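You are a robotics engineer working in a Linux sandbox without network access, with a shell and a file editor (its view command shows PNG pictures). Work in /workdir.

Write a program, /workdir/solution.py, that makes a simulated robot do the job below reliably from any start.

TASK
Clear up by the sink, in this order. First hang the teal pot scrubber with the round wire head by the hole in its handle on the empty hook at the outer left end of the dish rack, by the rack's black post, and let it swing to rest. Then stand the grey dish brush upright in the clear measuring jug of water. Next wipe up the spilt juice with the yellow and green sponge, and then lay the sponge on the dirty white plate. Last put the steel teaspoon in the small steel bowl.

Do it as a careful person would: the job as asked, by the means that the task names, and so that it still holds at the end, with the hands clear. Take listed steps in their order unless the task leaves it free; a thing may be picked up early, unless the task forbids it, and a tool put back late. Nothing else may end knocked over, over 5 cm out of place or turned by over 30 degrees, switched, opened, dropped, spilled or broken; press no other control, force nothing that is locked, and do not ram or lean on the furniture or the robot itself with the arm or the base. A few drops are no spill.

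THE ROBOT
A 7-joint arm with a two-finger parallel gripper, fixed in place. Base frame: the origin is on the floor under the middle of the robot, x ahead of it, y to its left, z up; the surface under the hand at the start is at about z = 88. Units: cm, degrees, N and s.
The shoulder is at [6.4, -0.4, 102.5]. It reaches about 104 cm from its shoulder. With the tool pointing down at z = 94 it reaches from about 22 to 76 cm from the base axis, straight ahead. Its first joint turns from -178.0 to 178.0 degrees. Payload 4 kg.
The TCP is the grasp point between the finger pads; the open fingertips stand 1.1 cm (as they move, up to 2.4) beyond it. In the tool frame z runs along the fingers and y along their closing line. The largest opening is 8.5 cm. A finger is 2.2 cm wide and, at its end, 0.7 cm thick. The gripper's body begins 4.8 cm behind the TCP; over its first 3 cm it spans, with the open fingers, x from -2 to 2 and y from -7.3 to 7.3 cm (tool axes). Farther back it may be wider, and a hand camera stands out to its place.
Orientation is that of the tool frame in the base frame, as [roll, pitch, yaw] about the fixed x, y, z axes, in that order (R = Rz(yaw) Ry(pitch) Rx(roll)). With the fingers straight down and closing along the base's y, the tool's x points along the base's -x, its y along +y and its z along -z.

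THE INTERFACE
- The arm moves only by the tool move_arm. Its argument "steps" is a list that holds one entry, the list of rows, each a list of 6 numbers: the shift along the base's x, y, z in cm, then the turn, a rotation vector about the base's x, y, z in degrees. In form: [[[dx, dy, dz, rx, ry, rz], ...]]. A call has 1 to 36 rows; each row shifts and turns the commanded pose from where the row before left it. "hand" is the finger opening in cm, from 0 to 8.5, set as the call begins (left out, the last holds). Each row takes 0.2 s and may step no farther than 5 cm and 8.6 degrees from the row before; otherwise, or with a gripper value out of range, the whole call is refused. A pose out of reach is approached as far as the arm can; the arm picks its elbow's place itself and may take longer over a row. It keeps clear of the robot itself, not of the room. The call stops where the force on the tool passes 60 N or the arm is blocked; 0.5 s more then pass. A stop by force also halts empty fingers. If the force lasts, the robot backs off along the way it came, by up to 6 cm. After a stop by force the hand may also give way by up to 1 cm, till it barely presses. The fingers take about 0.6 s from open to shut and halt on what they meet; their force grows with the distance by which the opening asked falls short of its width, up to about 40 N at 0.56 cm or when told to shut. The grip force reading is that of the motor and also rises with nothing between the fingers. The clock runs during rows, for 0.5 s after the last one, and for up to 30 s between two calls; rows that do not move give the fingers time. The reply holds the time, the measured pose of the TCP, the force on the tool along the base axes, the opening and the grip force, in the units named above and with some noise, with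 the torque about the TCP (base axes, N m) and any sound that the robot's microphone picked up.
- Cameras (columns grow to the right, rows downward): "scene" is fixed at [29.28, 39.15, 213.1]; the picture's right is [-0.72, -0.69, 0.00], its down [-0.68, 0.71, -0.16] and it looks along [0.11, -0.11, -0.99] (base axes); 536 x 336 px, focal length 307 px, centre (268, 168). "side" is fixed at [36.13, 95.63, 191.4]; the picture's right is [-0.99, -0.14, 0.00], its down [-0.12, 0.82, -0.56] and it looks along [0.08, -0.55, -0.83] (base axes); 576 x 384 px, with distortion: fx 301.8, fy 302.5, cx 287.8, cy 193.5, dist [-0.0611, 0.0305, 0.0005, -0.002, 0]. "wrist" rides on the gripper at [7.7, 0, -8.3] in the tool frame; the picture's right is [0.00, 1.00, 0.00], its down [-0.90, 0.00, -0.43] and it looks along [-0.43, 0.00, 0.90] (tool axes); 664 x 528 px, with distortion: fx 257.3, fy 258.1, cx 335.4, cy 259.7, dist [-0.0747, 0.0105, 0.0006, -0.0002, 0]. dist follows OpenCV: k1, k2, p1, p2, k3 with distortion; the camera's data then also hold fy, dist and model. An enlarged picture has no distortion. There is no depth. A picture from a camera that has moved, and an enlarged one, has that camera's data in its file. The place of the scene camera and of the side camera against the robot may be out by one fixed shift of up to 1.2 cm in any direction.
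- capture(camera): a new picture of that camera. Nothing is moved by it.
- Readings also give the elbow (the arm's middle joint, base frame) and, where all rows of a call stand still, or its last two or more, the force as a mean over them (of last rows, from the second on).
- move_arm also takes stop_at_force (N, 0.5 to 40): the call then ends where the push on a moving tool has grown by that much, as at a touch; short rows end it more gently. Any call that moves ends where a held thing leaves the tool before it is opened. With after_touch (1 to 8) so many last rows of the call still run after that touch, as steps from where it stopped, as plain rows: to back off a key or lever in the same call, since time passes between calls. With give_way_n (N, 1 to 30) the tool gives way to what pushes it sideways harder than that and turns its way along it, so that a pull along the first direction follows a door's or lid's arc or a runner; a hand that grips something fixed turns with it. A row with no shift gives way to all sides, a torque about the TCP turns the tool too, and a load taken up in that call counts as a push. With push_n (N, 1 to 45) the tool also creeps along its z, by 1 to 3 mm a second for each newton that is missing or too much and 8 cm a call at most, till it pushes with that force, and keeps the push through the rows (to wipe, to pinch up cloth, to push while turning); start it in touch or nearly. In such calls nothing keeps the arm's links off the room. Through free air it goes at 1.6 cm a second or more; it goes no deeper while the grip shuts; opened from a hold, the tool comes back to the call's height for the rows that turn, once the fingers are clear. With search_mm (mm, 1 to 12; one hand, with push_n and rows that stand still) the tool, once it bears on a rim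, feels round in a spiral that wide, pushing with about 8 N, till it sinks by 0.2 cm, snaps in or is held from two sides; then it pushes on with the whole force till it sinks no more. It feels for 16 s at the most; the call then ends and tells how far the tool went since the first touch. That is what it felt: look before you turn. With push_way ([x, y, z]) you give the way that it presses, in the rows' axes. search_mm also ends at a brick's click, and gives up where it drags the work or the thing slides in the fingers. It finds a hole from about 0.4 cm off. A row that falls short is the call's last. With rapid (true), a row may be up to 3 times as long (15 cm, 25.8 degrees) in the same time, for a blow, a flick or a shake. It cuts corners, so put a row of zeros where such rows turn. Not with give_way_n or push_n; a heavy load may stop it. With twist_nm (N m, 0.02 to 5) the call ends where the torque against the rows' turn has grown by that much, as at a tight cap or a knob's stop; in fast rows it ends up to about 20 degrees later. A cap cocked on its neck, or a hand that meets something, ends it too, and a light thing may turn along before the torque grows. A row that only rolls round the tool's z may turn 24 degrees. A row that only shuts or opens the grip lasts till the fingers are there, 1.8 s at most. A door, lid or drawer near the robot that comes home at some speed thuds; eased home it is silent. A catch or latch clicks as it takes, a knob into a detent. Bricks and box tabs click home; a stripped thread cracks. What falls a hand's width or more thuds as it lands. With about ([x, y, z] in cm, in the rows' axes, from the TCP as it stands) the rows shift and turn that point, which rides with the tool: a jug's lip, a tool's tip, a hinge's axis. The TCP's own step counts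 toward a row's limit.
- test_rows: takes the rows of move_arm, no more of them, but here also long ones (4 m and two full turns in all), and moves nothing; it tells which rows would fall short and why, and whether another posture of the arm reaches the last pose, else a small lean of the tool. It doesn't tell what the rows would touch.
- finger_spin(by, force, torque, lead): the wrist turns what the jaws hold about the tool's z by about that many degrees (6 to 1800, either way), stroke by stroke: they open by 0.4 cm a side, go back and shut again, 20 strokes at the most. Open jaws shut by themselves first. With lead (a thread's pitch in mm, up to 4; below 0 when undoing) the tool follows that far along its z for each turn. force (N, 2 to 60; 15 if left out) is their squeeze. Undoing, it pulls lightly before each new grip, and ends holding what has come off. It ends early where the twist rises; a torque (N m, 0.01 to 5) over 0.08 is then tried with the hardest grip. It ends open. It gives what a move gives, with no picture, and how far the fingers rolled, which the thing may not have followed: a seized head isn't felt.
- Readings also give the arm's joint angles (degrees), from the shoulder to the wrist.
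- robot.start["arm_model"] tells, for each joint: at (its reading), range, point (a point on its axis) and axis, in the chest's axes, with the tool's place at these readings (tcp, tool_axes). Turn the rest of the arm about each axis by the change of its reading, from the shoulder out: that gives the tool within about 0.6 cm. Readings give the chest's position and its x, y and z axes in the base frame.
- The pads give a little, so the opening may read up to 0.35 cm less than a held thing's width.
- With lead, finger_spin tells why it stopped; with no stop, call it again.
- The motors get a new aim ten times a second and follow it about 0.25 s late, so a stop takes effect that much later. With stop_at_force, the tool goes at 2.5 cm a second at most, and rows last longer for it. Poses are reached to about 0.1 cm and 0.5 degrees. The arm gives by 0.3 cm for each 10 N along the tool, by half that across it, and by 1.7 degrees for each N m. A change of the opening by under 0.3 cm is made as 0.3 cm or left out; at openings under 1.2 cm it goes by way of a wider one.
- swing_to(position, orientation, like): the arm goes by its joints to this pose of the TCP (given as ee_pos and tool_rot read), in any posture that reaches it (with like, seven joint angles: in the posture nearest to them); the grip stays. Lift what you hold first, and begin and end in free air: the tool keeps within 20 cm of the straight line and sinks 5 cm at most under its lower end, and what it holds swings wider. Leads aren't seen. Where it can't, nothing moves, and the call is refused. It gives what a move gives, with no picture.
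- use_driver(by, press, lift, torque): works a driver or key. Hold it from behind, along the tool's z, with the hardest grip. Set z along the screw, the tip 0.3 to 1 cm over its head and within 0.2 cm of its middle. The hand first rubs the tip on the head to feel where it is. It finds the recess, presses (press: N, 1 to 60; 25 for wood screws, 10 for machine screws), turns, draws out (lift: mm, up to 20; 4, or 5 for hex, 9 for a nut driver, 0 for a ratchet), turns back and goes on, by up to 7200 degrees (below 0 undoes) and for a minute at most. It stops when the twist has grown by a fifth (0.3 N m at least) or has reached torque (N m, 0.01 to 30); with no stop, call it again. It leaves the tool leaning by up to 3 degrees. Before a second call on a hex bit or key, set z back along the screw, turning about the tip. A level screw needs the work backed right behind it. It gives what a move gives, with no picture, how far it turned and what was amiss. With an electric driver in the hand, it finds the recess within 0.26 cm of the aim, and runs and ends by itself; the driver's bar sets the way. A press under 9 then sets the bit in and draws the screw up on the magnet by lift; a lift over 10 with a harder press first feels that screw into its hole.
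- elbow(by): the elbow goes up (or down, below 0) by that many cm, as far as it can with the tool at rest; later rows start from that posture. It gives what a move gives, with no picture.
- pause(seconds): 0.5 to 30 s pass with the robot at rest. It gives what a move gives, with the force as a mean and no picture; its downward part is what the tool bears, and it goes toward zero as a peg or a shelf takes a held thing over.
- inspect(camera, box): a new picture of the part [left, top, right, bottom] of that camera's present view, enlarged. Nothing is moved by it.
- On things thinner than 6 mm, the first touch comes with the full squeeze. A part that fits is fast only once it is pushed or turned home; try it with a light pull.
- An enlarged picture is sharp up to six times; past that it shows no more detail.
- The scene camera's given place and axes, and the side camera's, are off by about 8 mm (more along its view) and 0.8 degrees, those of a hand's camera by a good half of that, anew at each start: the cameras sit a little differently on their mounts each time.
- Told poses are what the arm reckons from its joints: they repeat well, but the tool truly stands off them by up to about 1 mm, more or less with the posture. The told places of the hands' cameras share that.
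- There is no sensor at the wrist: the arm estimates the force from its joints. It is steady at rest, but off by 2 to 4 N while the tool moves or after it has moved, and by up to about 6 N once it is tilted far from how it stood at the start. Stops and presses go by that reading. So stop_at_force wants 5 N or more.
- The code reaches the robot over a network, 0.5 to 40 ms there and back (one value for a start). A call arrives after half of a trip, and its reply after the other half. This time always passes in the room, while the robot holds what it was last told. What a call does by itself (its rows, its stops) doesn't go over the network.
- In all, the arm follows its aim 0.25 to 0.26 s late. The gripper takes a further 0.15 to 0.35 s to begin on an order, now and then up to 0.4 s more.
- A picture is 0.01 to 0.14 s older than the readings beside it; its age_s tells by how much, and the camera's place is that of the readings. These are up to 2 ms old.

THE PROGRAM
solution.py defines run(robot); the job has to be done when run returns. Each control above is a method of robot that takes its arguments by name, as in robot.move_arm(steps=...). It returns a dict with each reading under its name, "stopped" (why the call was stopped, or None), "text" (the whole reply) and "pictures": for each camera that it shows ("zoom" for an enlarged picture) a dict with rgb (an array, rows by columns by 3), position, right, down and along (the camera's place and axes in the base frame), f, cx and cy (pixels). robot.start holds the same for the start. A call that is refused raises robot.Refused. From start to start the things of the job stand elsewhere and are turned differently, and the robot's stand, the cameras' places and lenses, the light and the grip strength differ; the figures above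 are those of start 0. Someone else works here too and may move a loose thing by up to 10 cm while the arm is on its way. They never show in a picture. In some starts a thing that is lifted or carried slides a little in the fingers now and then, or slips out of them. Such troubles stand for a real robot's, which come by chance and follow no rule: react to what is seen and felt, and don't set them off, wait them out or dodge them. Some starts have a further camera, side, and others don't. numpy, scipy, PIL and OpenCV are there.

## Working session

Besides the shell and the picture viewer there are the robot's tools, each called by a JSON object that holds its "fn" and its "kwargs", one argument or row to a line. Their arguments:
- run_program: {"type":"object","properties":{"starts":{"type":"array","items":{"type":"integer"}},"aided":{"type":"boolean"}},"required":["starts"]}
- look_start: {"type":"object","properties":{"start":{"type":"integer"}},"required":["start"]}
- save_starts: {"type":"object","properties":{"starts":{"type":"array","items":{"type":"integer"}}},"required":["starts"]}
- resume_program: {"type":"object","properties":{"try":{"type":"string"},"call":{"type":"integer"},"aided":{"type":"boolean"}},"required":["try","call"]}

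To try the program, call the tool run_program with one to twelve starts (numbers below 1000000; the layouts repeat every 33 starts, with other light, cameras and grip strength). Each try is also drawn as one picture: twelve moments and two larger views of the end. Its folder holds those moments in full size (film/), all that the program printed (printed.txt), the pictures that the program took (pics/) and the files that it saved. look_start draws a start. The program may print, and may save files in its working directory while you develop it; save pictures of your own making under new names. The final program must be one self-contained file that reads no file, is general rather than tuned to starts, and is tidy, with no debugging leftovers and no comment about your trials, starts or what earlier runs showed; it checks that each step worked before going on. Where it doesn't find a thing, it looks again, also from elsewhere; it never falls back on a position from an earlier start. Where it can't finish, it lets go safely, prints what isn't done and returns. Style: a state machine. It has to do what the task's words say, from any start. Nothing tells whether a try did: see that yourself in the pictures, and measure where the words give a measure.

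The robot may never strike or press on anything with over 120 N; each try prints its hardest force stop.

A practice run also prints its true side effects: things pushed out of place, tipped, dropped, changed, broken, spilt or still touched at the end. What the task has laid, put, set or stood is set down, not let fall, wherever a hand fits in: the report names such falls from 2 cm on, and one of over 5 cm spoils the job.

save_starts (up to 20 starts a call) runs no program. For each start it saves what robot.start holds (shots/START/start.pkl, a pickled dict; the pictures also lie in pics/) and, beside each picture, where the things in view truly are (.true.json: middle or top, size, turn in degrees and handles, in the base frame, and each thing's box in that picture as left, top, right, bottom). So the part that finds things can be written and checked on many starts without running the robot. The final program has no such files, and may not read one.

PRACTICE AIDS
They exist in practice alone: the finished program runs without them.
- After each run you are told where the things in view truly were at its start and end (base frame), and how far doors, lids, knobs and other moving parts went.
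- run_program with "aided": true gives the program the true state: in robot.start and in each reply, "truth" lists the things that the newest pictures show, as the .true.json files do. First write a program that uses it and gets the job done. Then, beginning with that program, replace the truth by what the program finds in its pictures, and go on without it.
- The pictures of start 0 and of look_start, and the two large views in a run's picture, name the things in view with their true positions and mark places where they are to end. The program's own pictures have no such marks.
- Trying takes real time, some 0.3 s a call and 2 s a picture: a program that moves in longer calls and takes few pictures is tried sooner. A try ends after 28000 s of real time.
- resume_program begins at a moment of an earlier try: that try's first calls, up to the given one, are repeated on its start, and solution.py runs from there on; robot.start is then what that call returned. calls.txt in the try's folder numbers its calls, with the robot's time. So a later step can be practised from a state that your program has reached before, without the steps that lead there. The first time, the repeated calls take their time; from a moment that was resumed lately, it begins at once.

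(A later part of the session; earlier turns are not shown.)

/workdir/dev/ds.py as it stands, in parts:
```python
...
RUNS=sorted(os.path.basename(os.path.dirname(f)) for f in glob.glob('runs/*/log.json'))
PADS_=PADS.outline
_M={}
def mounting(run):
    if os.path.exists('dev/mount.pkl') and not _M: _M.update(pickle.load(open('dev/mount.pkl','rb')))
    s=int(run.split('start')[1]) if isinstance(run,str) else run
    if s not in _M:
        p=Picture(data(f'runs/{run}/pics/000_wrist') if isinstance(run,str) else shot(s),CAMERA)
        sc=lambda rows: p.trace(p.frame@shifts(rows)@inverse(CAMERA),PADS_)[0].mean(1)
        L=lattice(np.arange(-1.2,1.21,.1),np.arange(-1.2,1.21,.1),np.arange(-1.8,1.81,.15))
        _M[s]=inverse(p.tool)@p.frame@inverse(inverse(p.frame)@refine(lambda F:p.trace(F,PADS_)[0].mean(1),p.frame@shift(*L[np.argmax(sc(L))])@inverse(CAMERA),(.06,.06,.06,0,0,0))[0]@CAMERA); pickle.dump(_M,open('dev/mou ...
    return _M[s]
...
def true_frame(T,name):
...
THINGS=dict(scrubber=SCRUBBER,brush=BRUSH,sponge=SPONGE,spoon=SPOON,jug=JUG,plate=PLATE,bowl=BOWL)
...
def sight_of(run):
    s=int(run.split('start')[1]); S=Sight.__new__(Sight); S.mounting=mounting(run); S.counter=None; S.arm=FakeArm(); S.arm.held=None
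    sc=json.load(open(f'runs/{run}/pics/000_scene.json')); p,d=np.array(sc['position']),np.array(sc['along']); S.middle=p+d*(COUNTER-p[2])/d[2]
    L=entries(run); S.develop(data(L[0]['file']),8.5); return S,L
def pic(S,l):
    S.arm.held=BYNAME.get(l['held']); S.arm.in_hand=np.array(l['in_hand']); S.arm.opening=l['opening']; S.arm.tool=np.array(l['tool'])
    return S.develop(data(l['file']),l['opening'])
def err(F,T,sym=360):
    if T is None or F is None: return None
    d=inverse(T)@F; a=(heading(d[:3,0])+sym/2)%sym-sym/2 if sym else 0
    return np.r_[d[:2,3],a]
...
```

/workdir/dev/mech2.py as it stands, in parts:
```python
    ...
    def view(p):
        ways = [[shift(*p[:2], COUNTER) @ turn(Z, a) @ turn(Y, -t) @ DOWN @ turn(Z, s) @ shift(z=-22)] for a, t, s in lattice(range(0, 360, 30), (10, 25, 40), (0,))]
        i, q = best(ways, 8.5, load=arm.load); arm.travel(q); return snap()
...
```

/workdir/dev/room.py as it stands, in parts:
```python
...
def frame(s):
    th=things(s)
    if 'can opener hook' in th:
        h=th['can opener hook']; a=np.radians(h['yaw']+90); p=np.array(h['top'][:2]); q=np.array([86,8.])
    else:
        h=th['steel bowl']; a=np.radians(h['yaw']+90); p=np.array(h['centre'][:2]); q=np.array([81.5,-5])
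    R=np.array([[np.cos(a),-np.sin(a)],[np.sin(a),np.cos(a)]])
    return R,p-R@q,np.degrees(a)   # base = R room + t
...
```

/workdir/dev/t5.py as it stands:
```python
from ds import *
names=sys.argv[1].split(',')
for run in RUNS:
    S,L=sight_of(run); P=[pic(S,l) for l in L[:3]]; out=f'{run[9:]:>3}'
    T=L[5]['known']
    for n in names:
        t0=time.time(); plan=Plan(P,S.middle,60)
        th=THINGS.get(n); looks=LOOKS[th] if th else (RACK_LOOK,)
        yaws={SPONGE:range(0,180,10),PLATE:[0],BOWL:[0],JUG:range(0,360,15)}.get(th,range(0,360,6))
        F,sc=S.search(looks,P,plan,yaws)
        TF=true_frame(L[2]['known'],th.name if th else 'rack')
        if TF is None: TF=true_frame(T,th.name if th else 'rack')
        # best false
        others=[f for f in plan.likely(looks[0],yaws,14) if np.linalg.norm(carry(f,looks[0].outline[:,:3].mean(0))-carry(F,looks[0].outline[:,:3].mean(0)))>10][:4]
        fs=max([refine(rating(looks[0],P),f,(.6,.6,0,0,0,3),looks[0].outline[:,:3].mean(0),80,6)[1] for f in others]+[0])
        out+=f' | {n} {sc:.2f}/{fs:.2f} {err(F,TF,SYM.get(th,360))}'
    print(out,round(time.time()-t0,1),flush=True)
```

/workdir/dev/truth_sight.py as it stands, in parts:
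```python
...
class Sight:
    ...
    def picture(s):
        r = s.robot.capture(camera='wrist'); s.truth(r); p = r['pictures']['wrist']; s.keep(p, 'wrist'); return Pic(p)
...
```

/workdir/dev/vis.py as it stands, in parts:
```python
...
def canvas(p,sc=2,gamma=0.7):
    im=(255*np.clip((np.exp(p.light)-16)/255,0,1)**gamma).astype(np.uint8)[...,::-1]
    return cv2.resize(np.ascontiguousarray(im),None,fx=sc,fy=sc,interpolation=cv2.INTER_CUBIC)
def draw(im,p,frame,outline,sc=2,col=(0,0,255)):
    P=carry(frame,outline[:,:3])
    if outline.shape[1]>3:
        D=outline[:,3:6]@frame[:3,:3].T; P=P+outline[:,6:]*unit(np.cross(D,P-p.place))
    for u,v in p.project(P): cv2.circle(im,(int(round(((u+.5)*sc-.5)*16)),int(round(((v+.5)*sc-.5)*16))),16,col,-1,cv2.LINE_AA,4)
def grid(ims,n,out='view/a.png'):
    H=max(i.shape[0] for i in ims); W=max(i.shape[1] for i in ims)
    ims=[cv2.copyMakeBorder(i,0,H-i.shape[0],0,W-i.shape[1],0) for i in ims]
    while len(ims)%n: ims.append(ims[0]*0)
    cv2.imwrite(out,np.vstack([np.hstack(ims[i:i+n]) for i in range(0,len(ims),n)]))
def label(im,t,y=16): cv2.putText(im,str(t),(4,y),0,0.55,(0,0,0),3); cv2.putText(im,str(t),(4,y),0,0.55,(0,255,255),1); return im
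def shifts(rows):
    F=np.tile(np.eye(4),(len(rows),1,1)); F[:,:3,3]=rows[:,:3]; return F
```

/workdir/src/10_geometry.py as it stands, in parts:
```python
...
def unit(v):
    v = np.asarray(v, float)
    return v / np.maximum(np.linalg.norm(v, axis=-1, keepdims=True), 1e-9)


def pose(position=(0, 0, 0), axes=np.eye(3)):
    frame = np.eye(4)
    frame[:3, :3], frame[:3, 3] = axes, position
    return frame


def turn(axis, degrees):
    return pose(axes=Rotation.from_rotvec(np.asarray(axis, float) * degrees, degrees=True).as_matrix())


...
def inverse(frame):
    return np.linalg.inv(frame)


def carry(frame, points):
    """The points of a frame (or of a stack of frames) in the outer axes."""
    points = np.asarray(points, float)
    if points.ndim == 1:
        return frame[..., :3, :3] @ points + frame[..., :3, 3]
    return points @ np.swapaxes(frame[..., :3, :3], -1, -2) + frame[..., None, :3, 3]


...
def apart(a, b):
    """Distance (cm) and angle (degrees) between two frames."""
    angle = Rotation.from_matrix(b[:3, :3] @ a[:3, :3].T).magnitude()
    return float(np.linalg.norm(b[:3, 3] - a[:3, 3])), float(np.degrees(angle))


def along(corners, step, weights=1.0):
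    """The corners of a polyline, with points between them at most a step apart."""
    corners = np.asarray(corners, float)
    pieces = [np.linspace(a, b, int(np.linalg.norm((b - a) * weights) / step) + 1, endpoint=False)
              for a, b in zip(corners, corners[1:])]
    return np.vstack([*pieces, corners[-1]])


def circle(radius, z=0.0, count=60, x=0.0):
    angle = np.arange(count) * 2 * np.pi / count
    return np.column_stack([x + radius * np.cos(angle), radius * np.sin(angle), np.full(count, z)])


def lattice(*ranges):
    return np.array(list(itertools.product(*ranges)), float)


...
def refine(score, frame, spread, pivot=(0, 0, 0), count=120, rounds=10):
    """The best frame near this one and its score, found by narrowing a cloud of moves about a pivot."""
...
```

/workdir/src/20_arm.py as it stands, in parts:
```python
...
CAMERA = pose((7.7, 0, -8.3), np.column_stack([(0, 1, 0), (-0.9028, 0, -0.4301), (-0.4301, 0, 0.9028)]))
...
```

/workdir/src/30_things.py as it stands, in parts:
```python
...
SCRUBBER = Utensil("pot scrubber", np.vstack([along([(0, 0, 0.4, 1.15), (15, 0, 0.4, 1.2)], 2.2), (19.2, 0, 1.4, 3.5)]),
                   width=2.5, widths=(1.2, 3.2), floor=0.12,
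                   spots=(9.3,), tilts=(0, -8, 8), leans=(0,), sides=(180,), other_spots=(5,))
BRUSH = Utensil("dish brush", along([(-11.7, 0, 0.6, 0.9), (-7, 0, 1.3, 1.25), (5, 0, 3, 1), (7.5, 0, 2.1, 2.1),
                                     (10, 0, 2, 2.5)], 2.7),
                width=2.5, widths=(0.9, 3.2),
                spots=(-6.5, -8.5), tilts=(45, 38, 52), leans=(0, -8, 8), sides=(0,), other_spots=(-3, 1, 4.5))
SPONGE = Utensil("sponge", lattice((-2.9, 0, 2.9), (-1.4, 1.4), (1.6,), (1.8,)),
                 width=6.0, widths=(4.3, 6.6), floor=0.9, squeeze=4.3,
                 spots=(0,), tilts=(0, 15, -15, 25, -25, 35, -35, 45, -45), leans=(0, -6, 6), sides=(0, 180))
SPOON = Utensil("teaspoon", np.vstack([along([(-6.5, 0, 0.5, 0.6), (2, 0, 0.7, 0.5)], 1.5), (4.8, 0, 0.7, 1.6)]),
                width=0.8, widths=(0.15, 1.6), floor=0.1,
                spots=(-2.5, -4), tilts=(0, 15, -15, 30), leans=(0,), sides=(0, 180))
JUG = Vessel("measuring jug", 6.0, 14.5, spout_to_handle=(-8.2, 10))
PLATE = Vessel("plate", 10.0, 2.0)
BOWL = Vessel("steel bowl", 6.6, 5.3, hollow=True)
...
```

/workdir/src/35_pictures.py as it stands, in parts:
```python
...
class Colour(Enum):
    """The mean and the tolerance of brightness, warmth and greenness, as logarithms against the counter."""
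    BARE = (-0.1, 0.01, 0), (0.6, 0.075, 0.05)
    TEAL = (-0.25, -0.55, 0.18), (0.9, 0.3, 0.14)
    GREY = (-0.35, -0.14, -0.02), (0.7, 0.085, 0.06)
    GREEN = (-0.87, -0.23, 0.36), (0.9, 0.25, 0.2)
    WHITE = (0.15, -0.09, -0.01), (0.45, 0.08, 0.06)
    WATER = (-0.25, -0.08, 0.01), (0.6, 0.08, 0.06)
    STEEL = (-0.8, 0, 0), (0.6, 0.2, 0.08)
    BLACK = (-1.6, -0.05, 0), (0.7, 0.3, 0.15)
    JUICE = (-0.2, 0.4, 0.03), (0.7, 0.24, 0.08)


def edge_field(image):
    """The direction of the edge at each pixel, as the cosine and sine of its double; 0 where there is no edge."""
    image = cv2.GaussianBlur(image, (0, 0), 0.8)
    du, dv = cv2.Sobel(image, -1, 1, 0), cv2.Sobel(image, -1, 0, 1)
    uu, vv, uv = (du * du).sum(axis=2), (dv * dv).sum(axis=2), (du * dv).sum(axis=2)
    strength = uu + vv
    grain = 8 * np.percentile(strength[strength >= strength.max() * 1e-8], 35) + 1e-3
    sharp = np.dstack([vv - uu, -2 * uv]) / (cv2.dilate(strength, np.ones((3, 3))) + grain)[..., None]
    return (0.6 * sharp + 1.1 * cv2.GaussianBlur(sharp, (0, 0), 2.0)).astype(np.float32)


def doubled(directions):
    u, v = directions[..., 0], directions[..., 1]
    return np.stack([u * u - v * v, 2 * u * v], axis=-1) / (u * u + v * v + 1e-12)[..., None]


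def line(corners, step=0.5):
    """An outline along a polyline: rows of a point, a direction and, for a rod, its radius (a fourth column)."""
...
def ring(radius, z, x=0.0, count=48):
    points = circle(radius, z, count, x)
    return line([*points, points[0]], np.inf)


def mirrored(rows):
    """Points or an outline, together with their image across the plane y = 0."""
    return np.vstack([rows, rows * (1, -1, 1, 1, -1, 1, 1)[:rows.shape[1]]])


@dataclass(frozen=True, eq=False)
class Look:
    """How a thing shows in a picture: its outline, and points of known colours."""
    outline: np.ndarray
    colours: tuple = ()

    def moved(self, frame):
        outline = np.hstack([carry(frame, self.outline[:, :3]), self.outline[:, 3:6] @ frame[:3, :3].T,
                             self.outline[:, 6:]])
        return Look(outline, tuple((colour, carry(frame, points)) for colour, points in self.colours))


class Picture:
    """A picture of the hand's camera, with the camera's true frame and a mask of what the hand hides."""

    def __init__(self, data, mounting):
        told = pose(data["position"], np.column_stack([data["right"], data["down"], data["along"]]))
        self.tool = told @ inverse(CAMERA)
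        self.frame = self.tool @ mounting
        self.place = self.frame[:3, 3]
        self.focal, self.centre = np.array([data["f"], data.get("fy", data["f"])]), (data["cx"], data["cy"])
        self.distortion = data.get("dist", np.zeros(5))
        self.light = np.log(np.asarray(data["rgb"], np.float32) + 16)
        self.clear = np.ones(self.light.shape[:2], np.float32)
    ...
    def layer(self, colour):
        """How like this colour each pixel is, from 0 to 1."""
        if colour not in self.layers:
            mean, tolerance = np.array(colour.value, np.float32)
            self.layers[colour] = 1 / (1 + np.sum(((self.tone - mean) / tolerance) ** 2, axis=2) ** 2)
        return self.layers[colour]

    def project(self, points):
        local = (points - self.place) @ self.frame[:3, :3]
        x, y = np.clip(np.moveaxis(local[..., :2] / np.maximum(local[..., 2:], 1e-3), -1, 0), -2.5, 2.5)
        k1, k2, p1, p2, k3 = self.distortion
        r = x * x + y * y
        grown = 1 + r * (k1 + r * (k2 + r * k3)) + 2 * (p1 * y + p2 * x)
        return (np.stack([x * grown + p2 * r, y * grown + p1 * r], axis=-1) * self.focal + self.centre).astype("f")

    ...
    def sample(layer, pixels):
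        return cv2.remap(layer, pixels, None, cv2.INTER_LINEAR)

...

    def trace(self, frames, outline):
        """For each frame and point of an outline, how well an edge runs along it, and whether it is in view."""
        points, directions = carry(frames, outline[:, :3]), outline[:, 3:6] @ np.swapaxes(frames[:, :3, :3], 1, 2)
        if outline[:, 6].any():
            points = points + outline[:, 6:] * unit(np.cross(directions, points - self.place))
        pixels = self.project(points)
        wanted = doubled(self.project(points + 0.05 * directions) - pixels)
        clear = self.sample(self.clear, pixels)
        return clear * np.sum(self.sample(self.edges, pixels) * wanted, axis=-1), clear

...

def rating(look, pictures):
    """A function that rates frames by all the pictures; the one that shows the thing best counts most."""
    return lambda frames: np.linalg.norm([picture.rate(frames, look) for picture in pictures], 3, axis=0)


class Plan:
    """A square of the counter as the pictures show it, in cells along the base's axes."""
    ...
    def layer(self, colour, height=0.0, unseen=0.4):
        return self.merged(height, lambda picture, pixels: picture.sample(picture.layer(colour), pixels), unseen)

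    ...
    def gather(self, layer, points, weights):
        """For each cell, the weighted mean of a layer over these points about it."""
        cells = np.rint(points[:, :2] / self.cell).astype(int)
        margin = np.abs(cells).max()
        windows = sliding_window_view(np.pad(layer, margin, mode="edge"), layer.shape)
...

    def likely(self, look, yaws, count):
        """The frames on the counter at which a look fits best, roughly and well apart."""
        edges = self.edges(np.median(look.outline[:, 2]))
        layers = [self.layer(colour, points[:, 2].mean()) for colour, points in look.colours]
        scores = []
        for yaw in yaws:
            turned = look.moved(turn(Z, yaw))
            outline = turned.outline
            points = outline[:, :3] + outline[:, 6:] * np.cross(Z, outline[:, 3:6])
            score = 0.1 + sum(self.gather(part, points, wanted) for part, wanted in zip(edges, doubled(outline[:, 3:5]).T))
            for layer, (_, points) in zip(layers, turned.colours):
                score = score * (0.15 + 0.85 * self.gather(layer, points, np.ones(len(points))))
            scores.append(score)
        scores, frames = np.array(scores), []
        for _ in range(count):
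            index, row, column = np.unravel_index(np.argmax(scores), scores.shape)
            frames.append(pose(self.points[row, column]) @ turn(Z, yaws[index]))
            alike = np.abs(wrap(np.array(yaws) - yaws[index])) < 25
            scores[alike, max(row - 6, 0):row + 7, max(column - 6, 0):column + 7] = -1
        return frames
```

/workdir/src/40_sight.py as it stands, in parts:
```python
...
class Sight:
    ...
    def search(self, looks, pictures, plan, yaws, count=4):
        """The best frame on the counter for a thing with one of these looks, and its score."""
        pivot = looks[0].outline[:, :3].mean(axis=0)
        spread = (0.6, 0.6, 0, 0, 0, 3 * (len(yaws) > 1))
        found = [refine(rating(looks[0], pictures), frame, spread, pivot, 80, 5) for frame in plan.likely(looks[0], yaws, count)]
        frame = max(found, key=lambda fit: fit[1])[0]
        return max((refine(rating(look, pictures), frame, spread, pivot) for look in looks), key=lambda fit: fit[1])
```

View /workdir/view/a.png

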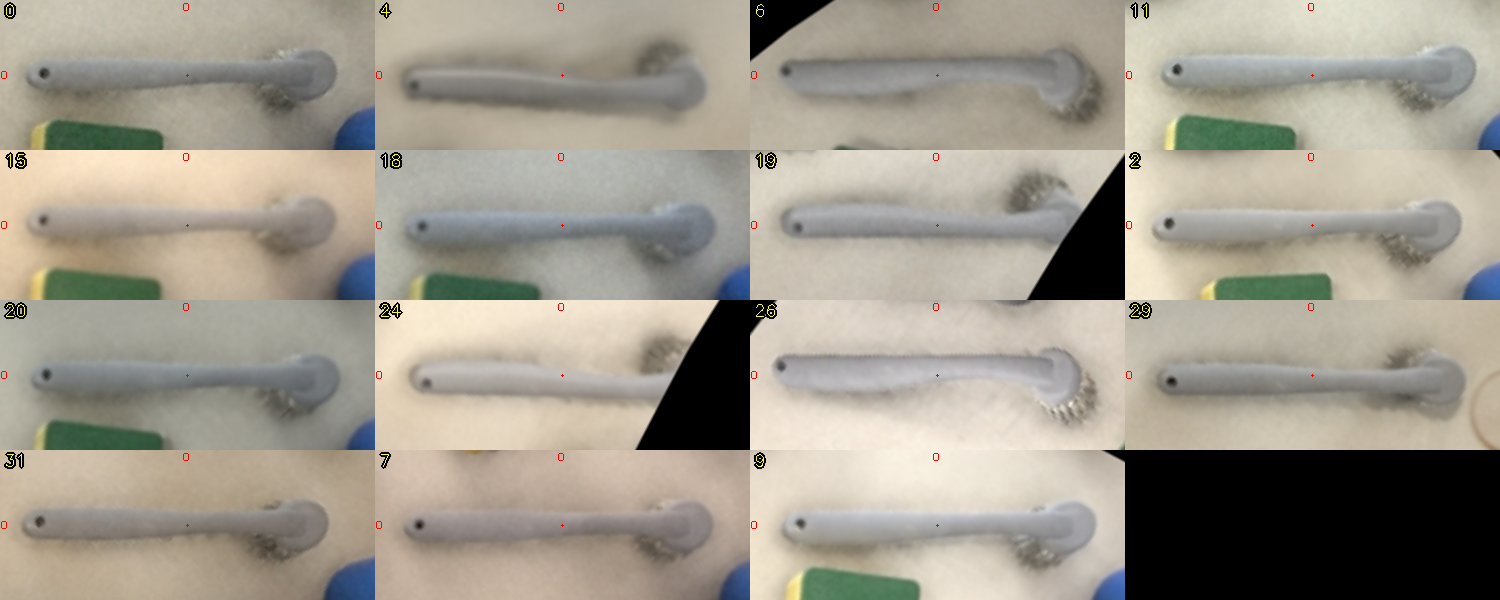

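```bash
cd /workdir && python - <<'E'
s=open('src/35_pictures.py').read()
a=s.index('@dataclass(frozen=True, eq=False)\nclass Look'); b=s.index('class Picture')
s=s[:a]+'''@dataclass(frozen=True, eq=False)
class Look:
    """How a thing shows in a picture: outlines that all have to be there, and points of known colours."""
    outlines: tuple
    colours: tuple = ()
    odds: float = 1.0

    @property
    def middle(self):
        return np.vstack(self.outlines)[:, :3].mean(axis=0)

    def moved(self, frame):
        outlines = [np.hstack([carry(frame, rows[:, :3]), rows[:, 3:6] @ frame[:3, :3].T, rows[:, 6:]])
                    for rows in self.outlines]
        return Look(outlines, [(colour, carry(frame, points)) for colour, points in self.colours])

    def score(self, fits, shares):
        """One score, up to about 1, from how well each outline fits and each colour is met."""
        edges = np.prod([np.clip(fit, 0, 1.2) + 0.05 for fit in fits], axis=0) ** (1 / len(fits))
        return self.odds * edges * np.prod([0.2 + 0.8 * share for share in shares], axis=0)


'''+s[b:]
a=s.index('    def trace('); b=s.index('def rating')
s=s[:a]+'''    def mean(self, values, pixels):
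        """For each row, the mean of the values that are in view; middling where none is."""
        clear = self.sample(self.clear, pixels)
        return (np.sum(clear * values, axis=1) + 0.25) / (clear.sum(axis=1) + 0.5)

    def fit(self, frames, outline):
        """For each frame, how well edges run along an outline."""
        points, directions = carry(frames, outline[:, :3]), outline[:, 3:6] @ np.swapaxes(frames[:, :3, :3], 1, 2)
        if outline[:, 6].any():
            points = points + outline[:, 6:] * unit(np.cross(directions, points - self.place))
        pixels = self.project(points)
        wanted = doubled(self.project(points + 0.05 * directions) - pixels)
        return self.mean(np.sum(self.sample(self.edges, pixels) * wanted, axis=-1), pixels)

    def share(self, frames, colour, points):
        """For each frame, how well its points have this colour."""
        pixels = self.project(carry(frames, points))
        return self.mean(self.sample(self.layer(colour), pixels), pixels)

    def in_view(self, frames, look):
        """For each frame, the part of a look that is in view."""
        return self.sample(self.clear, self.project(carry(frames, np.vstack(look.outlines)[::3, :3]))).mean(axis=1)

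    def rate(self, frames, look):
        """How well a thing at each of these frames fits the picture."""
        score = look.score([self.fit(frames, outline) for outline in look.outlines],
                           [self.share(frames, colour, points) for colour, points in look.colours])
        return score * np.minimum(self.in_view(frames, look) / 0.5, 1)


'''+s[b:]
a=s.index('    def likely('); b=s.index('        scores, frames = np.array(scores), []')
s=s[:a]+'''    def trace(self, edges, outline):
        """For each cell, how well the edges run along an outline about it."""
        points = outline[:, :3] + outline[:, 6:] * np.cross(Z, outline[:, 3:6])
        return sum(self.gather(part, points, wanted) for part, wanted in zip(edges, doubled(outline[:, 3:5]).T))

    def likely(self, look, yaws, count):
        """The frames on the counter at which a look fits best, roughly and well apart."""
        edges = [self.edges(np.median(outline[:, 2])) for outline in look.outlines]
        layers = [self.layer(colour, points[:, 2].mean()) for colour, points in look.colours]
        scores = []
        for yaw in yaws:
            turned = look.moved(turn(Z, yaw))
            scores.append(look.score(
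                [0.1 + self.trace(field, outline) for field, outline in zip(edges, turned.outlines)],
                [self.gather(layer, points, np.ones(len(points))) for layer, (_, points) in zip(layers, turned.colours)]))
'''+s[b:]
open('src/35_pictures.py','w').write(s)
s=open('src/40_sight.py').read()
s=s.replace("pivot = looks[0].outline[:, :3].mean(axis=0)","pivot = looks[0].middle")
open('src/40_sight.py','w').write(s)
s=open('dev/t5.py').read()
s=s.replace("looks[0].outline[:,:3].mean(0)","looks[0].middle")
open('dev/t5.py','w').write(s)
s=open('dev/ds.py').read()
s=s.replace("PADS_=PADS.outline","PADS_=PADS.outlines[0]").replace("p.trace(p.frame@shifts(rows)@inverse(CAMERA),PADS_)[0].mean(1)","p.fit(p.frame@shifts(rows)@inverse(CAMERA),PADS_)").replace("p.trace(F,PADS_)[0].mean(1)","p.fit(F,PADS_)")
open('dev/ds.py','w').write(s)
E
cat > src/38_looks.py <<'E'


# ---------------------------------------------------------------- how the things look

def beside(corners):
    """Points of bare counter on either side of a thing."""
    points = np.insert(along(corners, 1.5), 2, 0, axis=1)
    return (Colour.BARE, points), (Colour.BARE, points * (1, -1, 1))


def lying(look, tail, head, rolls, surround):
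    """The looks of a thing on the counter, rolled by these angles about the line from its tail to its head."""
    looks = [look.moved(pose(tail) @ turn(unit(np.subtract(head, tail)), roll) @ inverse(pose(tail))) for roll in rolls]
    return [Look(look.outlines, (*look.colours, *beside(surround)), 0.85 if roll else 1)
            for look, roll in zip(looks, rolls)]


PADS = Look([mirrored(np.vstack([
    line([(1.06, 4.88, 0.84), (1.06, 4.33, 0.84)], 0.15), line([(0.66, 4.28, 1.09), (-0.78, 4.28, 1.09)], 0.25),
    line([(-1.08, 4.28, 0.8), (-1.08, 4.28, -2.63)], 0.3),
    line([(1.06, 4.98, 0.7), (1.06, 4.98, -2.63), (1.06, 4.45, -2.63), (1.06, 4.45, 0.7)], 0.25)]))])
SCRUBBER_LOOK = Look(
    [mirrored(line([(-0.6, 1.1, 0.4), (10, 1.37, 0.4), (13.5, 0.78, 0.4), (16, 0.78, 0.4)], 0.8)),
     np.vstack([line([(-1.15, -0.7, 0.4), (-1.15, 0.7, 0.4)], 0.3), ring(0.65, 0.6, count=10), ring(3.3, 1.2, 19.3, 12)])],
    [(Colour.TEAL, mirrored(along([(1.2, 0.6, 0.6), (10, 0.8, 0.6), (14.5, 0.3, 0.6)], 1.5)))])
BRUSH_LOOK = Look(
    [line([(-11.3, 0, 0.7, 1.05), (-7, 0, 1.3, 1.2), (-4, 0, 1.75, 1.15), (2, 0, 2.6, 0.85), (6.5, 0, 3.1, 0.85)], 0.9),
     np.vstack([ring(1.05, 0.7, -11.45, 12)[3:9], ring(0.4, 0.9, -11.4, 6), ring(2, 3, 10, 18)[np.r_[-6:6]]])],
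    [(Colour.GREY, mirrored(along([(-10, 0.5, 1), (-4, 0.5, 1.8), (5, 0.25, 3), (10.5, 0.8, 3)], 1.5)))])
SPOON_LOOK = Look(
    [mirrored(line([(-6.85, 0, 0.1), (-6.6, 0.35, 0.1), (-6, 0.4, 0.15), (-4, 0.35, 0.27), (-2, 0.3, 0.62), (0, 0.25, 1),
                    (1.7, 0.18, 1.3)], 0.6)),
     line(circle(1, 1.05, 24)[np.r_[-7:8]] * (2.35, 1.42, 1) + (4.75, 0, 0), np.inf),
     line(circle(1, 1.05, 24)[np.r_[6:19]] * (2.35, 1.42, 1) + (4.75, 0, 0), np.inf)])
LOOKS = {
    SCRUBBER: lying(SCRUBBER_LOOK, (0, 0, 0.4), (19.3, 0, 1.55), (0, 180), [(-2.5, 0), (-2, 2.5), (14, 2.5)]),
    BRUSH: lying(BRUSH_LOOK, (-11.7, 0, 0.8), (10, 0, 2.2), (0, 90, 180, 270), [(-14, 0), (-13, 3), (6, 3.5)]),
    SPOON: lying(SPOON_LOOK, (-7, 0, 0.65), (7, 0, 0.65), (0, 180), [(-8, 0), (-7, 1.5), (1, 1.5), (5, 3), (8.5, 0)]),
    SPONGE: [Look([mirrored(line([(-4.2, 3.15, 3.1), (4.2, 3.15, 3.1)], 0.7)),
                   np.vstack([line([(x, -2.7, 3.1), (x, 2.7, 3.1)], 0.7) for x in (-4.65, 4.65)])],
                  [(Colour.GREEN, lattice((-3.9, -1.3, 1.3, 3.9), (-2.4, 0, 2.4), (3.2,)))])],
    JUG: [Look([ring(5.85, 14.5)[np.r_[-17:17]],
                mirrored(np.vstack([line([(-3.5, 4.7, 14.5), (-5.5, 2.6, 14.5), (-7.1, 0, 14.5)], 0.7),
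                                    line([(6.2, 1, 14), (9.2, 1, 13.5)], 0.8)]))],
               [(Colour.WATER, circle(3.5, 5, 12))])],
    PLATE: [Look([ring(10, 2)], [(Colour.WHITE, circle(8, 1.5, 16))])],
    BOWL: [Look([ring(7.2, 5.3, count=32), ring(6.5, 5.3, count=32)], [(Colour.STEEL, circle(5, 5.3, 16))])]}
RACK_LOOK = Look([mirrored(line([(0.5, 0.8, 2), (14, 0.8, 2)], 0.6)), line([(0, -0.7, 1.8), (0, 0.7, 1.8)], 0.3)],
                 [(Colour.BLACK, along([(1, 0, 2), (20, 0, 2)], 1.5)), *beside([(-2.5, 0), (-2, 2.8), (6, 2.8)])])
E
cd dev; (python t5.py scrubber,brush,sponge,spoon > /tmp/a.txt 2>&1 &  python t5.py jug,plate,bowl,rack > /tmp/b.txt 2>&1; wait); cat /tmp/a.txt /tmp/b.txt
```

```text
  0 | scrubber 0.84/0.00 [ 0.03  0.18 -0.45] | brush 0.43/0.16 [-0.13  0.12 -0.03] | sponge 1.14/0.00 [ 0.22 -0.05  0.12] | spoon 0.74/0.59 [-0.09 -0.12  1.46] 1.3
  4 | scrubber 0.58/0.16 [-0.25 -0.15 -0.74] | brush 0.71/0.29 [-0.59 -0.9  -0.73] | sponge 1.29/0.20 [ 0.21  0.56 -0.71] | spoon 0.45/0.49 [ -39.43   29.78 -160.4 ] 1.3
  6 | scrubber 0.89/0.11 [-0.14  0.11 -0.68] | brush 0.64/0.28 [-0.61 -0.07 -0.8 ] | sponge 1.06/0.24 [0.03 0.06 0.3 ] | spoon 0.76/0.56 [-0.06 -0.03  0.28] 1.2
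 11 | scrubber 0.83/0.00 [-0.1  -0.39 -0.22] | brush 0.46/0.31 [ 0.54  0.26 -1.08] | sponge 1.03/0.17 [-0.51  0.19  0.46] | spoon 0.60/0.41 [0.27 1.05 4.  ] 1.3
 15 | scrubber 0.96/0.12 [ 0.17 -0.07  0.1 ] | brush 0.46/0.25 [-0.17  0.41 -0.3 ] | sponge 1.26/0.13 [ 0.1  -0.26 -0.36] | spoon 0.66/0.65 [ 0.02 -0.28  0.27] 1.4
 18 | scrubber 0.90/0.20 [-0.38  0.05 -0.91] | brush 0.40/0.16 [ 0.07 -0.2  -0.59] | sponge 1.26/0.11 [-0.06  0.31 -0.27] | spoon 0.40/0.53 [  58.62  -69.31 -110.85] 1.3
 19 | scrubber 0.86/0.15 [-0.13  0.19 -0.74] | brush 0.67/0.28 [-0.32  0.22 -0.38] | sponge 1.23/0.00 [ 0.01 -0.31 -0.04] | spoon 0.58/0.41 [ 0.01 -0.16  1.55] 1.2
  2 | scrubber 0.98/0.22 [-0.12  0.1  -0.45] | brush 0.45/0.22 [-0.15  0.15 -0.09] | sponge 1.12/0.27 [ 0.16 -0.02 -0.42] | spoon 0.71/0.52 [ 0.05 -0.05  0.63] 1.3
 20 | scrubber 0.95/0.00 [-0.03  0.07 -0.47] | brush 0.53/0.22 [ 0.14 -0.09 -1.01] | sponge 1.16/0.19 [-0.2   0.19 -0.46] | spoon 0.69/0.61 [-0.25  0.12 -0.36] 1.1
 24 | scrubber 0.88/0.00 [ 0.08 -0.32  0.32] | brush 0.63/0.20 [ -0.29  -0.48 170.97] | sponge 1.16/0.00 [-0.43 -0.41  0.24] | spoon 0.62/0.56 [0.04 0.54 0.17] 1.2
 26 | scrubber 0.84/0.11 [ 0.27 -0.29  0.89] | brush 0.62/0.34 [-0.94  0.36 -0.68] | sponge 0.93/0.16 [ 0.11 -0.15 -0.7 ] | spoon 0.65/0.40 [ 0.23 -0.49  0.18] 1.2
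 29 | scrubber 0.68/0.10 [-0.3  -0.07 -0.78] | brush 0.53/0.26 [ 0.85 -1.06  3.41] | sponge 1.17/0.00 [-0.26  0.24  0.4 ] | spoon 0.37/0.28 [ 17.37 -56.68 171.88] 1.1
 31 | scrubber 0.79/0.13 [ 0.42  0.21 -0.05] | brush 0.57/0.12 [-0.66  0.08 -0.02] | sponge 0.98/0.11 [ 0.75 -0.52 -0.65] | spoon 0.67/0.55 [0.37 0.17 0.66] 1.3
  7 | scrubber 1.00/0.12 [-0.15  0.09 -0.51] | brush 0.72/0.18 [-0.11 -0.25  1.98] | sponge 1.08/0.18 [ 0.18 -0.01 -0.73] | spoon 0.66/0.44 [-0.15 -0.07  0.84] 1.3
  9 | scrubber 0.99/0.16 [-0.25 -0.21 -0.1 ] | brush 0.48/0.11 [ 0.38  0.01 -0.6 ] | sponge 1.18/0.00 [-0.25  0.33 -0.26] | spoon 0.68/0.49 [ 0.16  0.23 -0.33] 1.4
  0 | jug 0.84/0.26 [-0.11 -0.4   2.46] | plate 0.97/0.25 [-0.26 -0.26  0.  ] | bowl 0.57/0.25 [-0.59  0.04  0.  ] | rack 0.55/0.54 [-27.24 -16.55 -90.54] 1.1
  4 | jug 1.03/0.37 [-0.38  0.04 -0.25] | plate 0.69/0.39 [-0.58  0.15  0.  ] | bowl 0.80/0.59 [0.52 0.11 0.  ] | rack 0.65/0.48 [-1.2  -0.66 -0.65] 1.0
  6 | jug 0.67/0.26 [ -0.25   0.14 152.  ] | plate 0.88/0.34 [-0.01 -0.03  0.  ] | bowl 0.67/0.32 [ 0.16 -0.13  0.  ] | rack 0.46/0.23 [-1.81  0.13 -4.38] 1.2
 11 | jug 0.82/0.30 [ 0.22 -0.05 -2.61] | plate 0.73/0.27 [-0.78 -0.35  0.  ] | bowl 0.58/0.25 [-0.15  0.99  0.  ] | rack 0.46/0.25 [-26.89 -16.19 -91.22] 1.1
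 15 | jug 0.97/0.41 [-0.19 -0.52  1.6 ] | plate 0.86/0.32 [-0.24  0.34  0.  ] | bowl 0.66/0.38 [-0.41 -0.15  0.  ] | rack 0.64/0.53 [-27.78 -10.67 -87.66] 1.1
 18 | jug 0.75/0.33 [  -0.43   -0.03 -145.65] | plate 0.74/0.29 [0.43 0.07 0.  ] | bowl 0.65/0.26 [0.3  0.21 0.  ] | rack 0.71/0.47 [-1.49 -0.42 -0.65] 1.1
 19 | jug 0.97/0.32 [-0.17  0.3   0.69] | plate 0.97/0.33 [ 0.07 -0.47  0.  ] | bowl 0.72/0.40 [-0.54 -0.25  0.  ] | rack 0.75/0.59 [-2.64 -0.16  0.73] 1.1
  2 | jug 0.94/0.38 [-0.11 -0.23 -1.01] | plate 0.93/0.39 [-0.03 -0.26  0.  ] | bowl 0.64/0.31 [-0.03 -0.36  0.  ] | rack 0.76/0.40 [-2.69 -0.13 -0.26] 1.2
 20 | jug 0.93/0.17 [-0.22  0.18 -1.72] | plate 1.06/0.34 [-0.03  0.43  0.  ] | bowl 0.70/0.30 [ 0.06 -0.3   0.  ] | rack 0.78/0.58 [-2.43 -0.12  0.8 ] 1.2
 24 | jug 0.73/0.51 [ 0.1   0.37 -2.01] | plate 0.92/0.28 [0.41 0.55 0.  ] | bowl 0.64/0.25 [-0.19 -0.    0.  ] | rack 0.59/0.51 [-2.15 -0.   -0.6 ] 1.1
 26 | jug 0.84/0.16 [-0.38 -0.13 -0.3 ] | plate 0.90/0.47 [-0.66  0.1   0.  ] | bowl 0.54/0.41 [-0.55 -0.81  0.  ] | rack 0.66/0.50 [-0.95  0.05  0.69] 1.1
 29 | jug 0.85/0.39 [-0.05  0.15  2.33] | plate 0.75/0.35 [-0.06 -0.27  0.  ] | bowl 0.66/0.28 [0.26 0.76 0.  ] | rack 0.50/0.43 [-26.49 -15.93 -91.53] 1.1
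 31 | jug 0.73/0.36 [-0.49 -0.4   1.26] | plate 0.78/0.24 [ 0.55 -0.16  0.  ] | bowl 0.61/0.27 [-0.59 -0.75  0.  ] | rack 0.32/0.28 [ 0.08  0.75 -0.01] 1.2
  7 | jug 0.91/0.29 [-0.18 -0.11  0.37] | plate 0.95/0.27 [-0.03  0.16  0.  ] | bowl 0.67/0.30 [0.28 0.06 0.  ] | rack 0.60/0.60 [-1.67 -0.22 -0.25] 1.1
  9 | jug 0.99/0.32 [ 0.17 -0.21 -0.49] | plate 0.88/0.51 [ 0.26 -0.33  0.  ] | bowl 0.67/0.32 [0.61 0.07 0.  ] | rack 0.73/0.56 [-2.26 -0.48  0.02] 1.2
```

```bash
cd /workdir/dev; cat > t7.py <<'E'
from ds import *
n=sys.argv[1]; ims=[]
for run in [r for r in RUNS if r.split('start')[1] in sys.argv[2].split(',')]:
    S,L=sight_of(run); P=[pic(S,l) for l in L[:3]]; plan=Plan(P,S.middle,60)
    th=THINGS.get(n); looks=LOOKS[th] if th else (RACK_LOOK,); k=looks[0]
    TF=true_frame(L[2]['known'],th.name if th else 'rack')
    if TF is None: TF=true_frame(L[5]['known'],th.name if th else 'rack')
    fits=[refine(rating(k,P),f,(.6,.6,0,0,0,3),k.middle,80,6) for f in plan.likely(k,range(0,360,6),10)]
    fits=[f for f in fits if np.linalg.norm(carry(f[0],k.middle)-carry(TF,k.middle))>6 or abs(err(f[0],TF)[2])>30]
    fits=[refine(rating(k,P),TF,(.4,.4,0,0,0,2),k.middle)]+sorted(fits,key=lambda f:-f[1])[:2]
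    while len(fits)<3: fits.append(fits[-1])
    for F,sc in fits:
        p=max(P,key=lambda p:p.rate(F[None],k)[0]); im=canvas(p,3,.9)
        for o in k.outlines: draw(im,p,F,o,3)
        u,v=(p.project(carry(F,k.middle)[None])[0]*3).astype(int); R=150
        im=cv2.copyMakeBorder(im,R,R,R,R,0)[max(v,0):v+2*R,max(u,0):u+2*R].copy()
        label(im,f'{run[9:]} {sc:.2f}'); label(im,str(np.r_[[p.fit(F[None],o)[0] for o in k.outlines],[p.share(F[None],*c)[0] for c in k.colours]]),36); ims.append(im)
grid(ims,6)
E
python t7.py spoon 4,18,29,15,20,11,0,24
```

```text
(no output)
```

View /workdir/view/a.png

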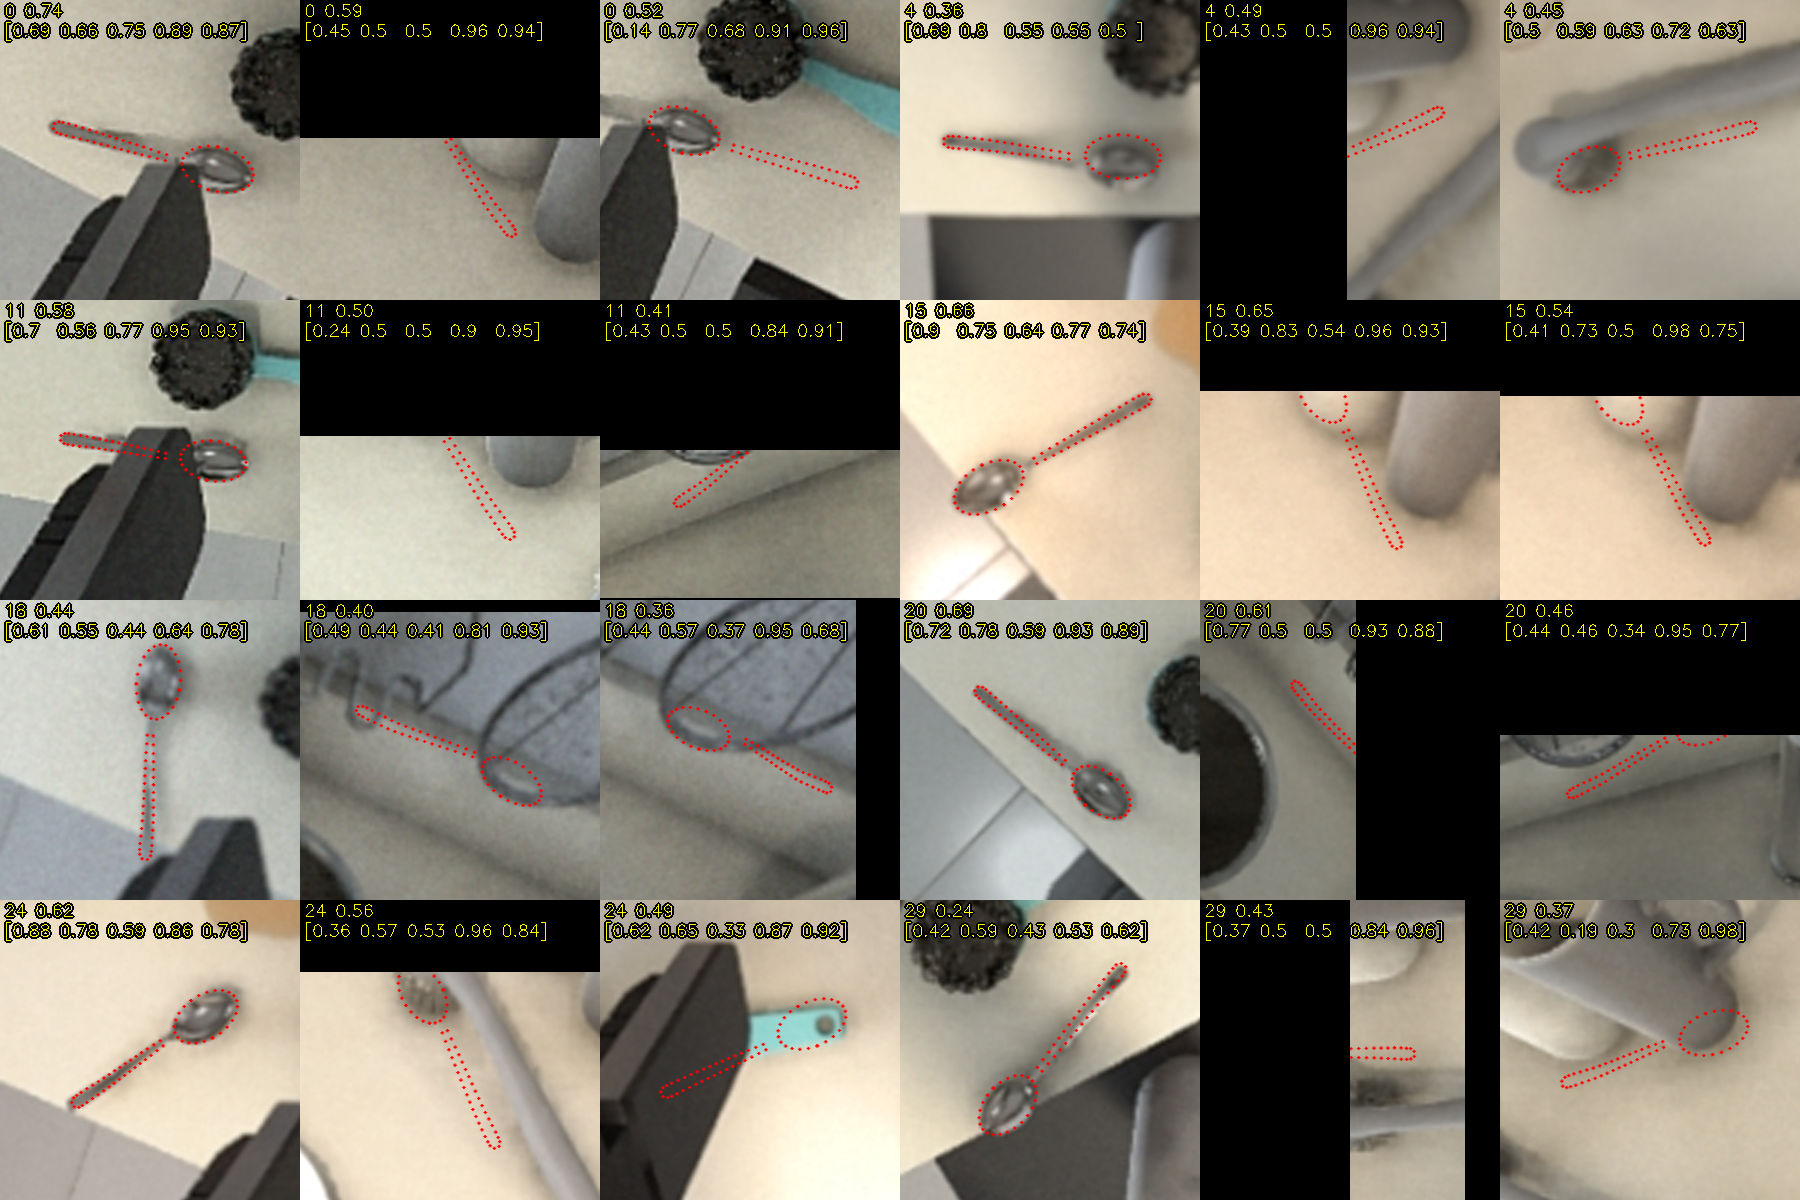

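```bash
cd /workdir && python - <<'E'
s=open('src/35_pictures.py').read()
s=s.replace("grain = 8 * np.percentile(strength[strength >= strength.max() * 1e-8], 35) + 1e-3","grain = 6 * np.percentile(strength, 35) + 0.05")
s=s.replace('''    def mean(self, values, pixels):
        """For each row, the mean of the values that are in view; middling where none is."""
        clear = self.sample(self.clear, pixels)
        return (np.sum(clear * values, axis=1) + 0.25) / (clear.sum(axis=1) + 0.5)''','''    def mean(self, values, pixels):
        """For each row, the mean of the values that are in view; low where few are."""
        clear = self.sample(self.clear, pixels)
        return np.sum(0.92 * clear * values + 0.02, axis=1) / np.sum(0.92 * clear + 0.08, axis=1)''')
s=s.replace("self.in_view(frames, look) / 0.5","self.in_view(frames, look) / 0.7")
s=s.replace("BARE = (-0.1, 0.01, 0), (0.6, 0.075, 0.05)","BARE = (-0.1, 0, 0), (0.65, 0.1, 0.06)")
s=s.replace("    STEEL = ","    SHINY = (-0.6, -0.05, 0), (0.55, 0.2, 0.08)\n    STEEL = ")
open('src/35_pictures.py','w').write(s)
s=open('src/38_looks.py').read()
s=s.replace("(4.75, 0, 0), np.inf)])","(4.75, 0, 0), np.inf)],\n    [(Colour.SHINY, circle(1, 0.8, 12) * (1.6, 0.9, 1) + (4.75, 0, 0))])")
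open('src/38_looks.py','w').write(s)
E
cd dev; (python t5.py scrubber,brush,sponge,spoon > /tmp/a.txt 2>&1 &  python t7.py rack 0,4,6,11,15,2,31,29; wait); cat /tmp/a.txt
```

```text
  0 | scrubber 0.61/0.00 [-0.    0.15 -0.13] | brush 0.39/0.18 [-0.14  0.11 -0.02] | sponge 1.05/0.00 [ 0.22 -0.05  0.14] | spoon 0.51/0.36 [ 0.02 -0.08  1.47] 1.4
  4 | scrubber 0.53/0.15 [-0.25 -0.15 -0.77] | brush 0.66/0.24 [-0.58 -0.89 -0.72] | sponge 1.18/0.15 [ 0.2   0.54 -0.67] | spoon 0.47/0.45 [ -39.32   29.9  -160.26] 1.5
  6 | scrubber 0.72/0.10 [-0.11  0.11 -0.62] | brush 0.54/0.18 [-0.61 -0.09 -0.89] | sponge 0.97/0.11 [0.06 0.07 0.65] | spoon 0.56/0.29 [-0.06 -0.05  0.43] 1.4
 11 | scrubber 0.70/0.15 [-0.08 -0.44  0.03] | brush 0.41/0.18 [ 0.53  0.25 -1.1 ] | sponge 0.95/0.16 [-0.5   0.18  0.62] | spoon 0.40/0.30 [-0.31  0.55  0.36] 1.4
 15 | scrubber 0.71/0.16 [ 0.2  -0.06  0.2 ] | brush 0.40/0.15 [-0.16  0.38 -0.46] | sponge 1.16/0.00 [ 0.11 -0.26 -0.35] | spoon 0.58/0.41 [ 0.06 -0.29 -0.15] 1.4
 18 | scrubber 0.73/0.00 [-0.38  0.04 -0.86] | brush 0.37/0.15 [-0.01 -0.25 -0.59] | sponge 1.16/0.09 [-0.07  0.31 -0.19] | spoon 0.32/0.35 [  58.62  -69.33 -110.65] 1.5
 19 | scrubber 0.62/0.13 [-0.1   0.17 -0.14] | brush 0.57/0.22 [-0.32  0.24 -0.41] | sponge 1.14/0.00 [ 0.01 -0.31 -0.05] | spoon 0.50/0.40 [ 0.   -0.15  1.3 ] 1.5
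  2 | scrubber 0.71/0.11 [-0.11  0.13 -0.54] | brush 0.40/0.21 [-0.15  0.14 -0.15] | sponge 1.04/0.21 [ 0.16 -0.02 -0.47] | spoon 0.49/0.26 [-0.02 -0.07  0.42] 1.5
 20 | scrubber 0.77/0.00 [-0.03  0.13 -0.64] | brush 0.45/0.20 [ 0.13 -0.1  -1.01] | sponge 1.07/0.16 [-0.2   0.18 -0.56] | spoon 0.56/0.36 [-0.22  0.08 -0.28] 1.4
 24 | scrubber 0.62/0.14 [ 0.26 -0.24  0.02] | brush 0.46/0.15 [ 0.03 -0.52 -2.24] | sponge 1.07/0.00 [-0.42 -0.41  0.13] | spoon 0.58/0.45 [-0.02  0.52 -0.02] 1.6
 26 | scrubber 0.64/0.15 [ 0.34 -0.21  0.21] | brush 0.54/0.15 [-0.93  0.35 -0.72] | sponge 0.86/0.12 [ 0.11 -0.16 -0.79] | spoon 0.58/0.29 [ 0.21 -0.48  0.36] 1.4
 29 | scrubber 0.57/0.17 [-0.31 -0.07 -0.61] | brush 0.57/0.20 [-0.05 -0.42 -0.04] | sponge 1.08/0.15 [-0.26  0.24  0.41] | spoon 0.33/0.33 [ 18.91 -43.97 123.22] 1.4
 31 | scrubber 0.66/0.13 [ 0.43  0.22 -0.19] | brush 0.50/0.14 [-0.65  0.08  0.  ] | sponge 0.88/0.14 [ 0.75 -0.52 -0.62] | spoon 0.55/0.31 [0.34 0.16 0.48] 1.4
  7 | scrubber 0.70/0.00 [-0.15  0.09 -0.45] | brush 0.60/0.21 [-0.12 -0.25  1.99] | sponge 0.99/0.15 [ 0.17 -0.01 -0.77] | spoon 0.54/0.43 [-0.11 -0.09  0.44] 1.4
  9 | scrubber 0.82/0.13 [-0.19 -0.2  -0.22] | brush 0.41/0.16 [ 0.36 -0.02 -0.65] | sponge 1.08/0.00 [-0.26  0.33 -0.22] | spoon 0.61/0.29 [ 0.17  0.22 -0.49] 1.6
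```

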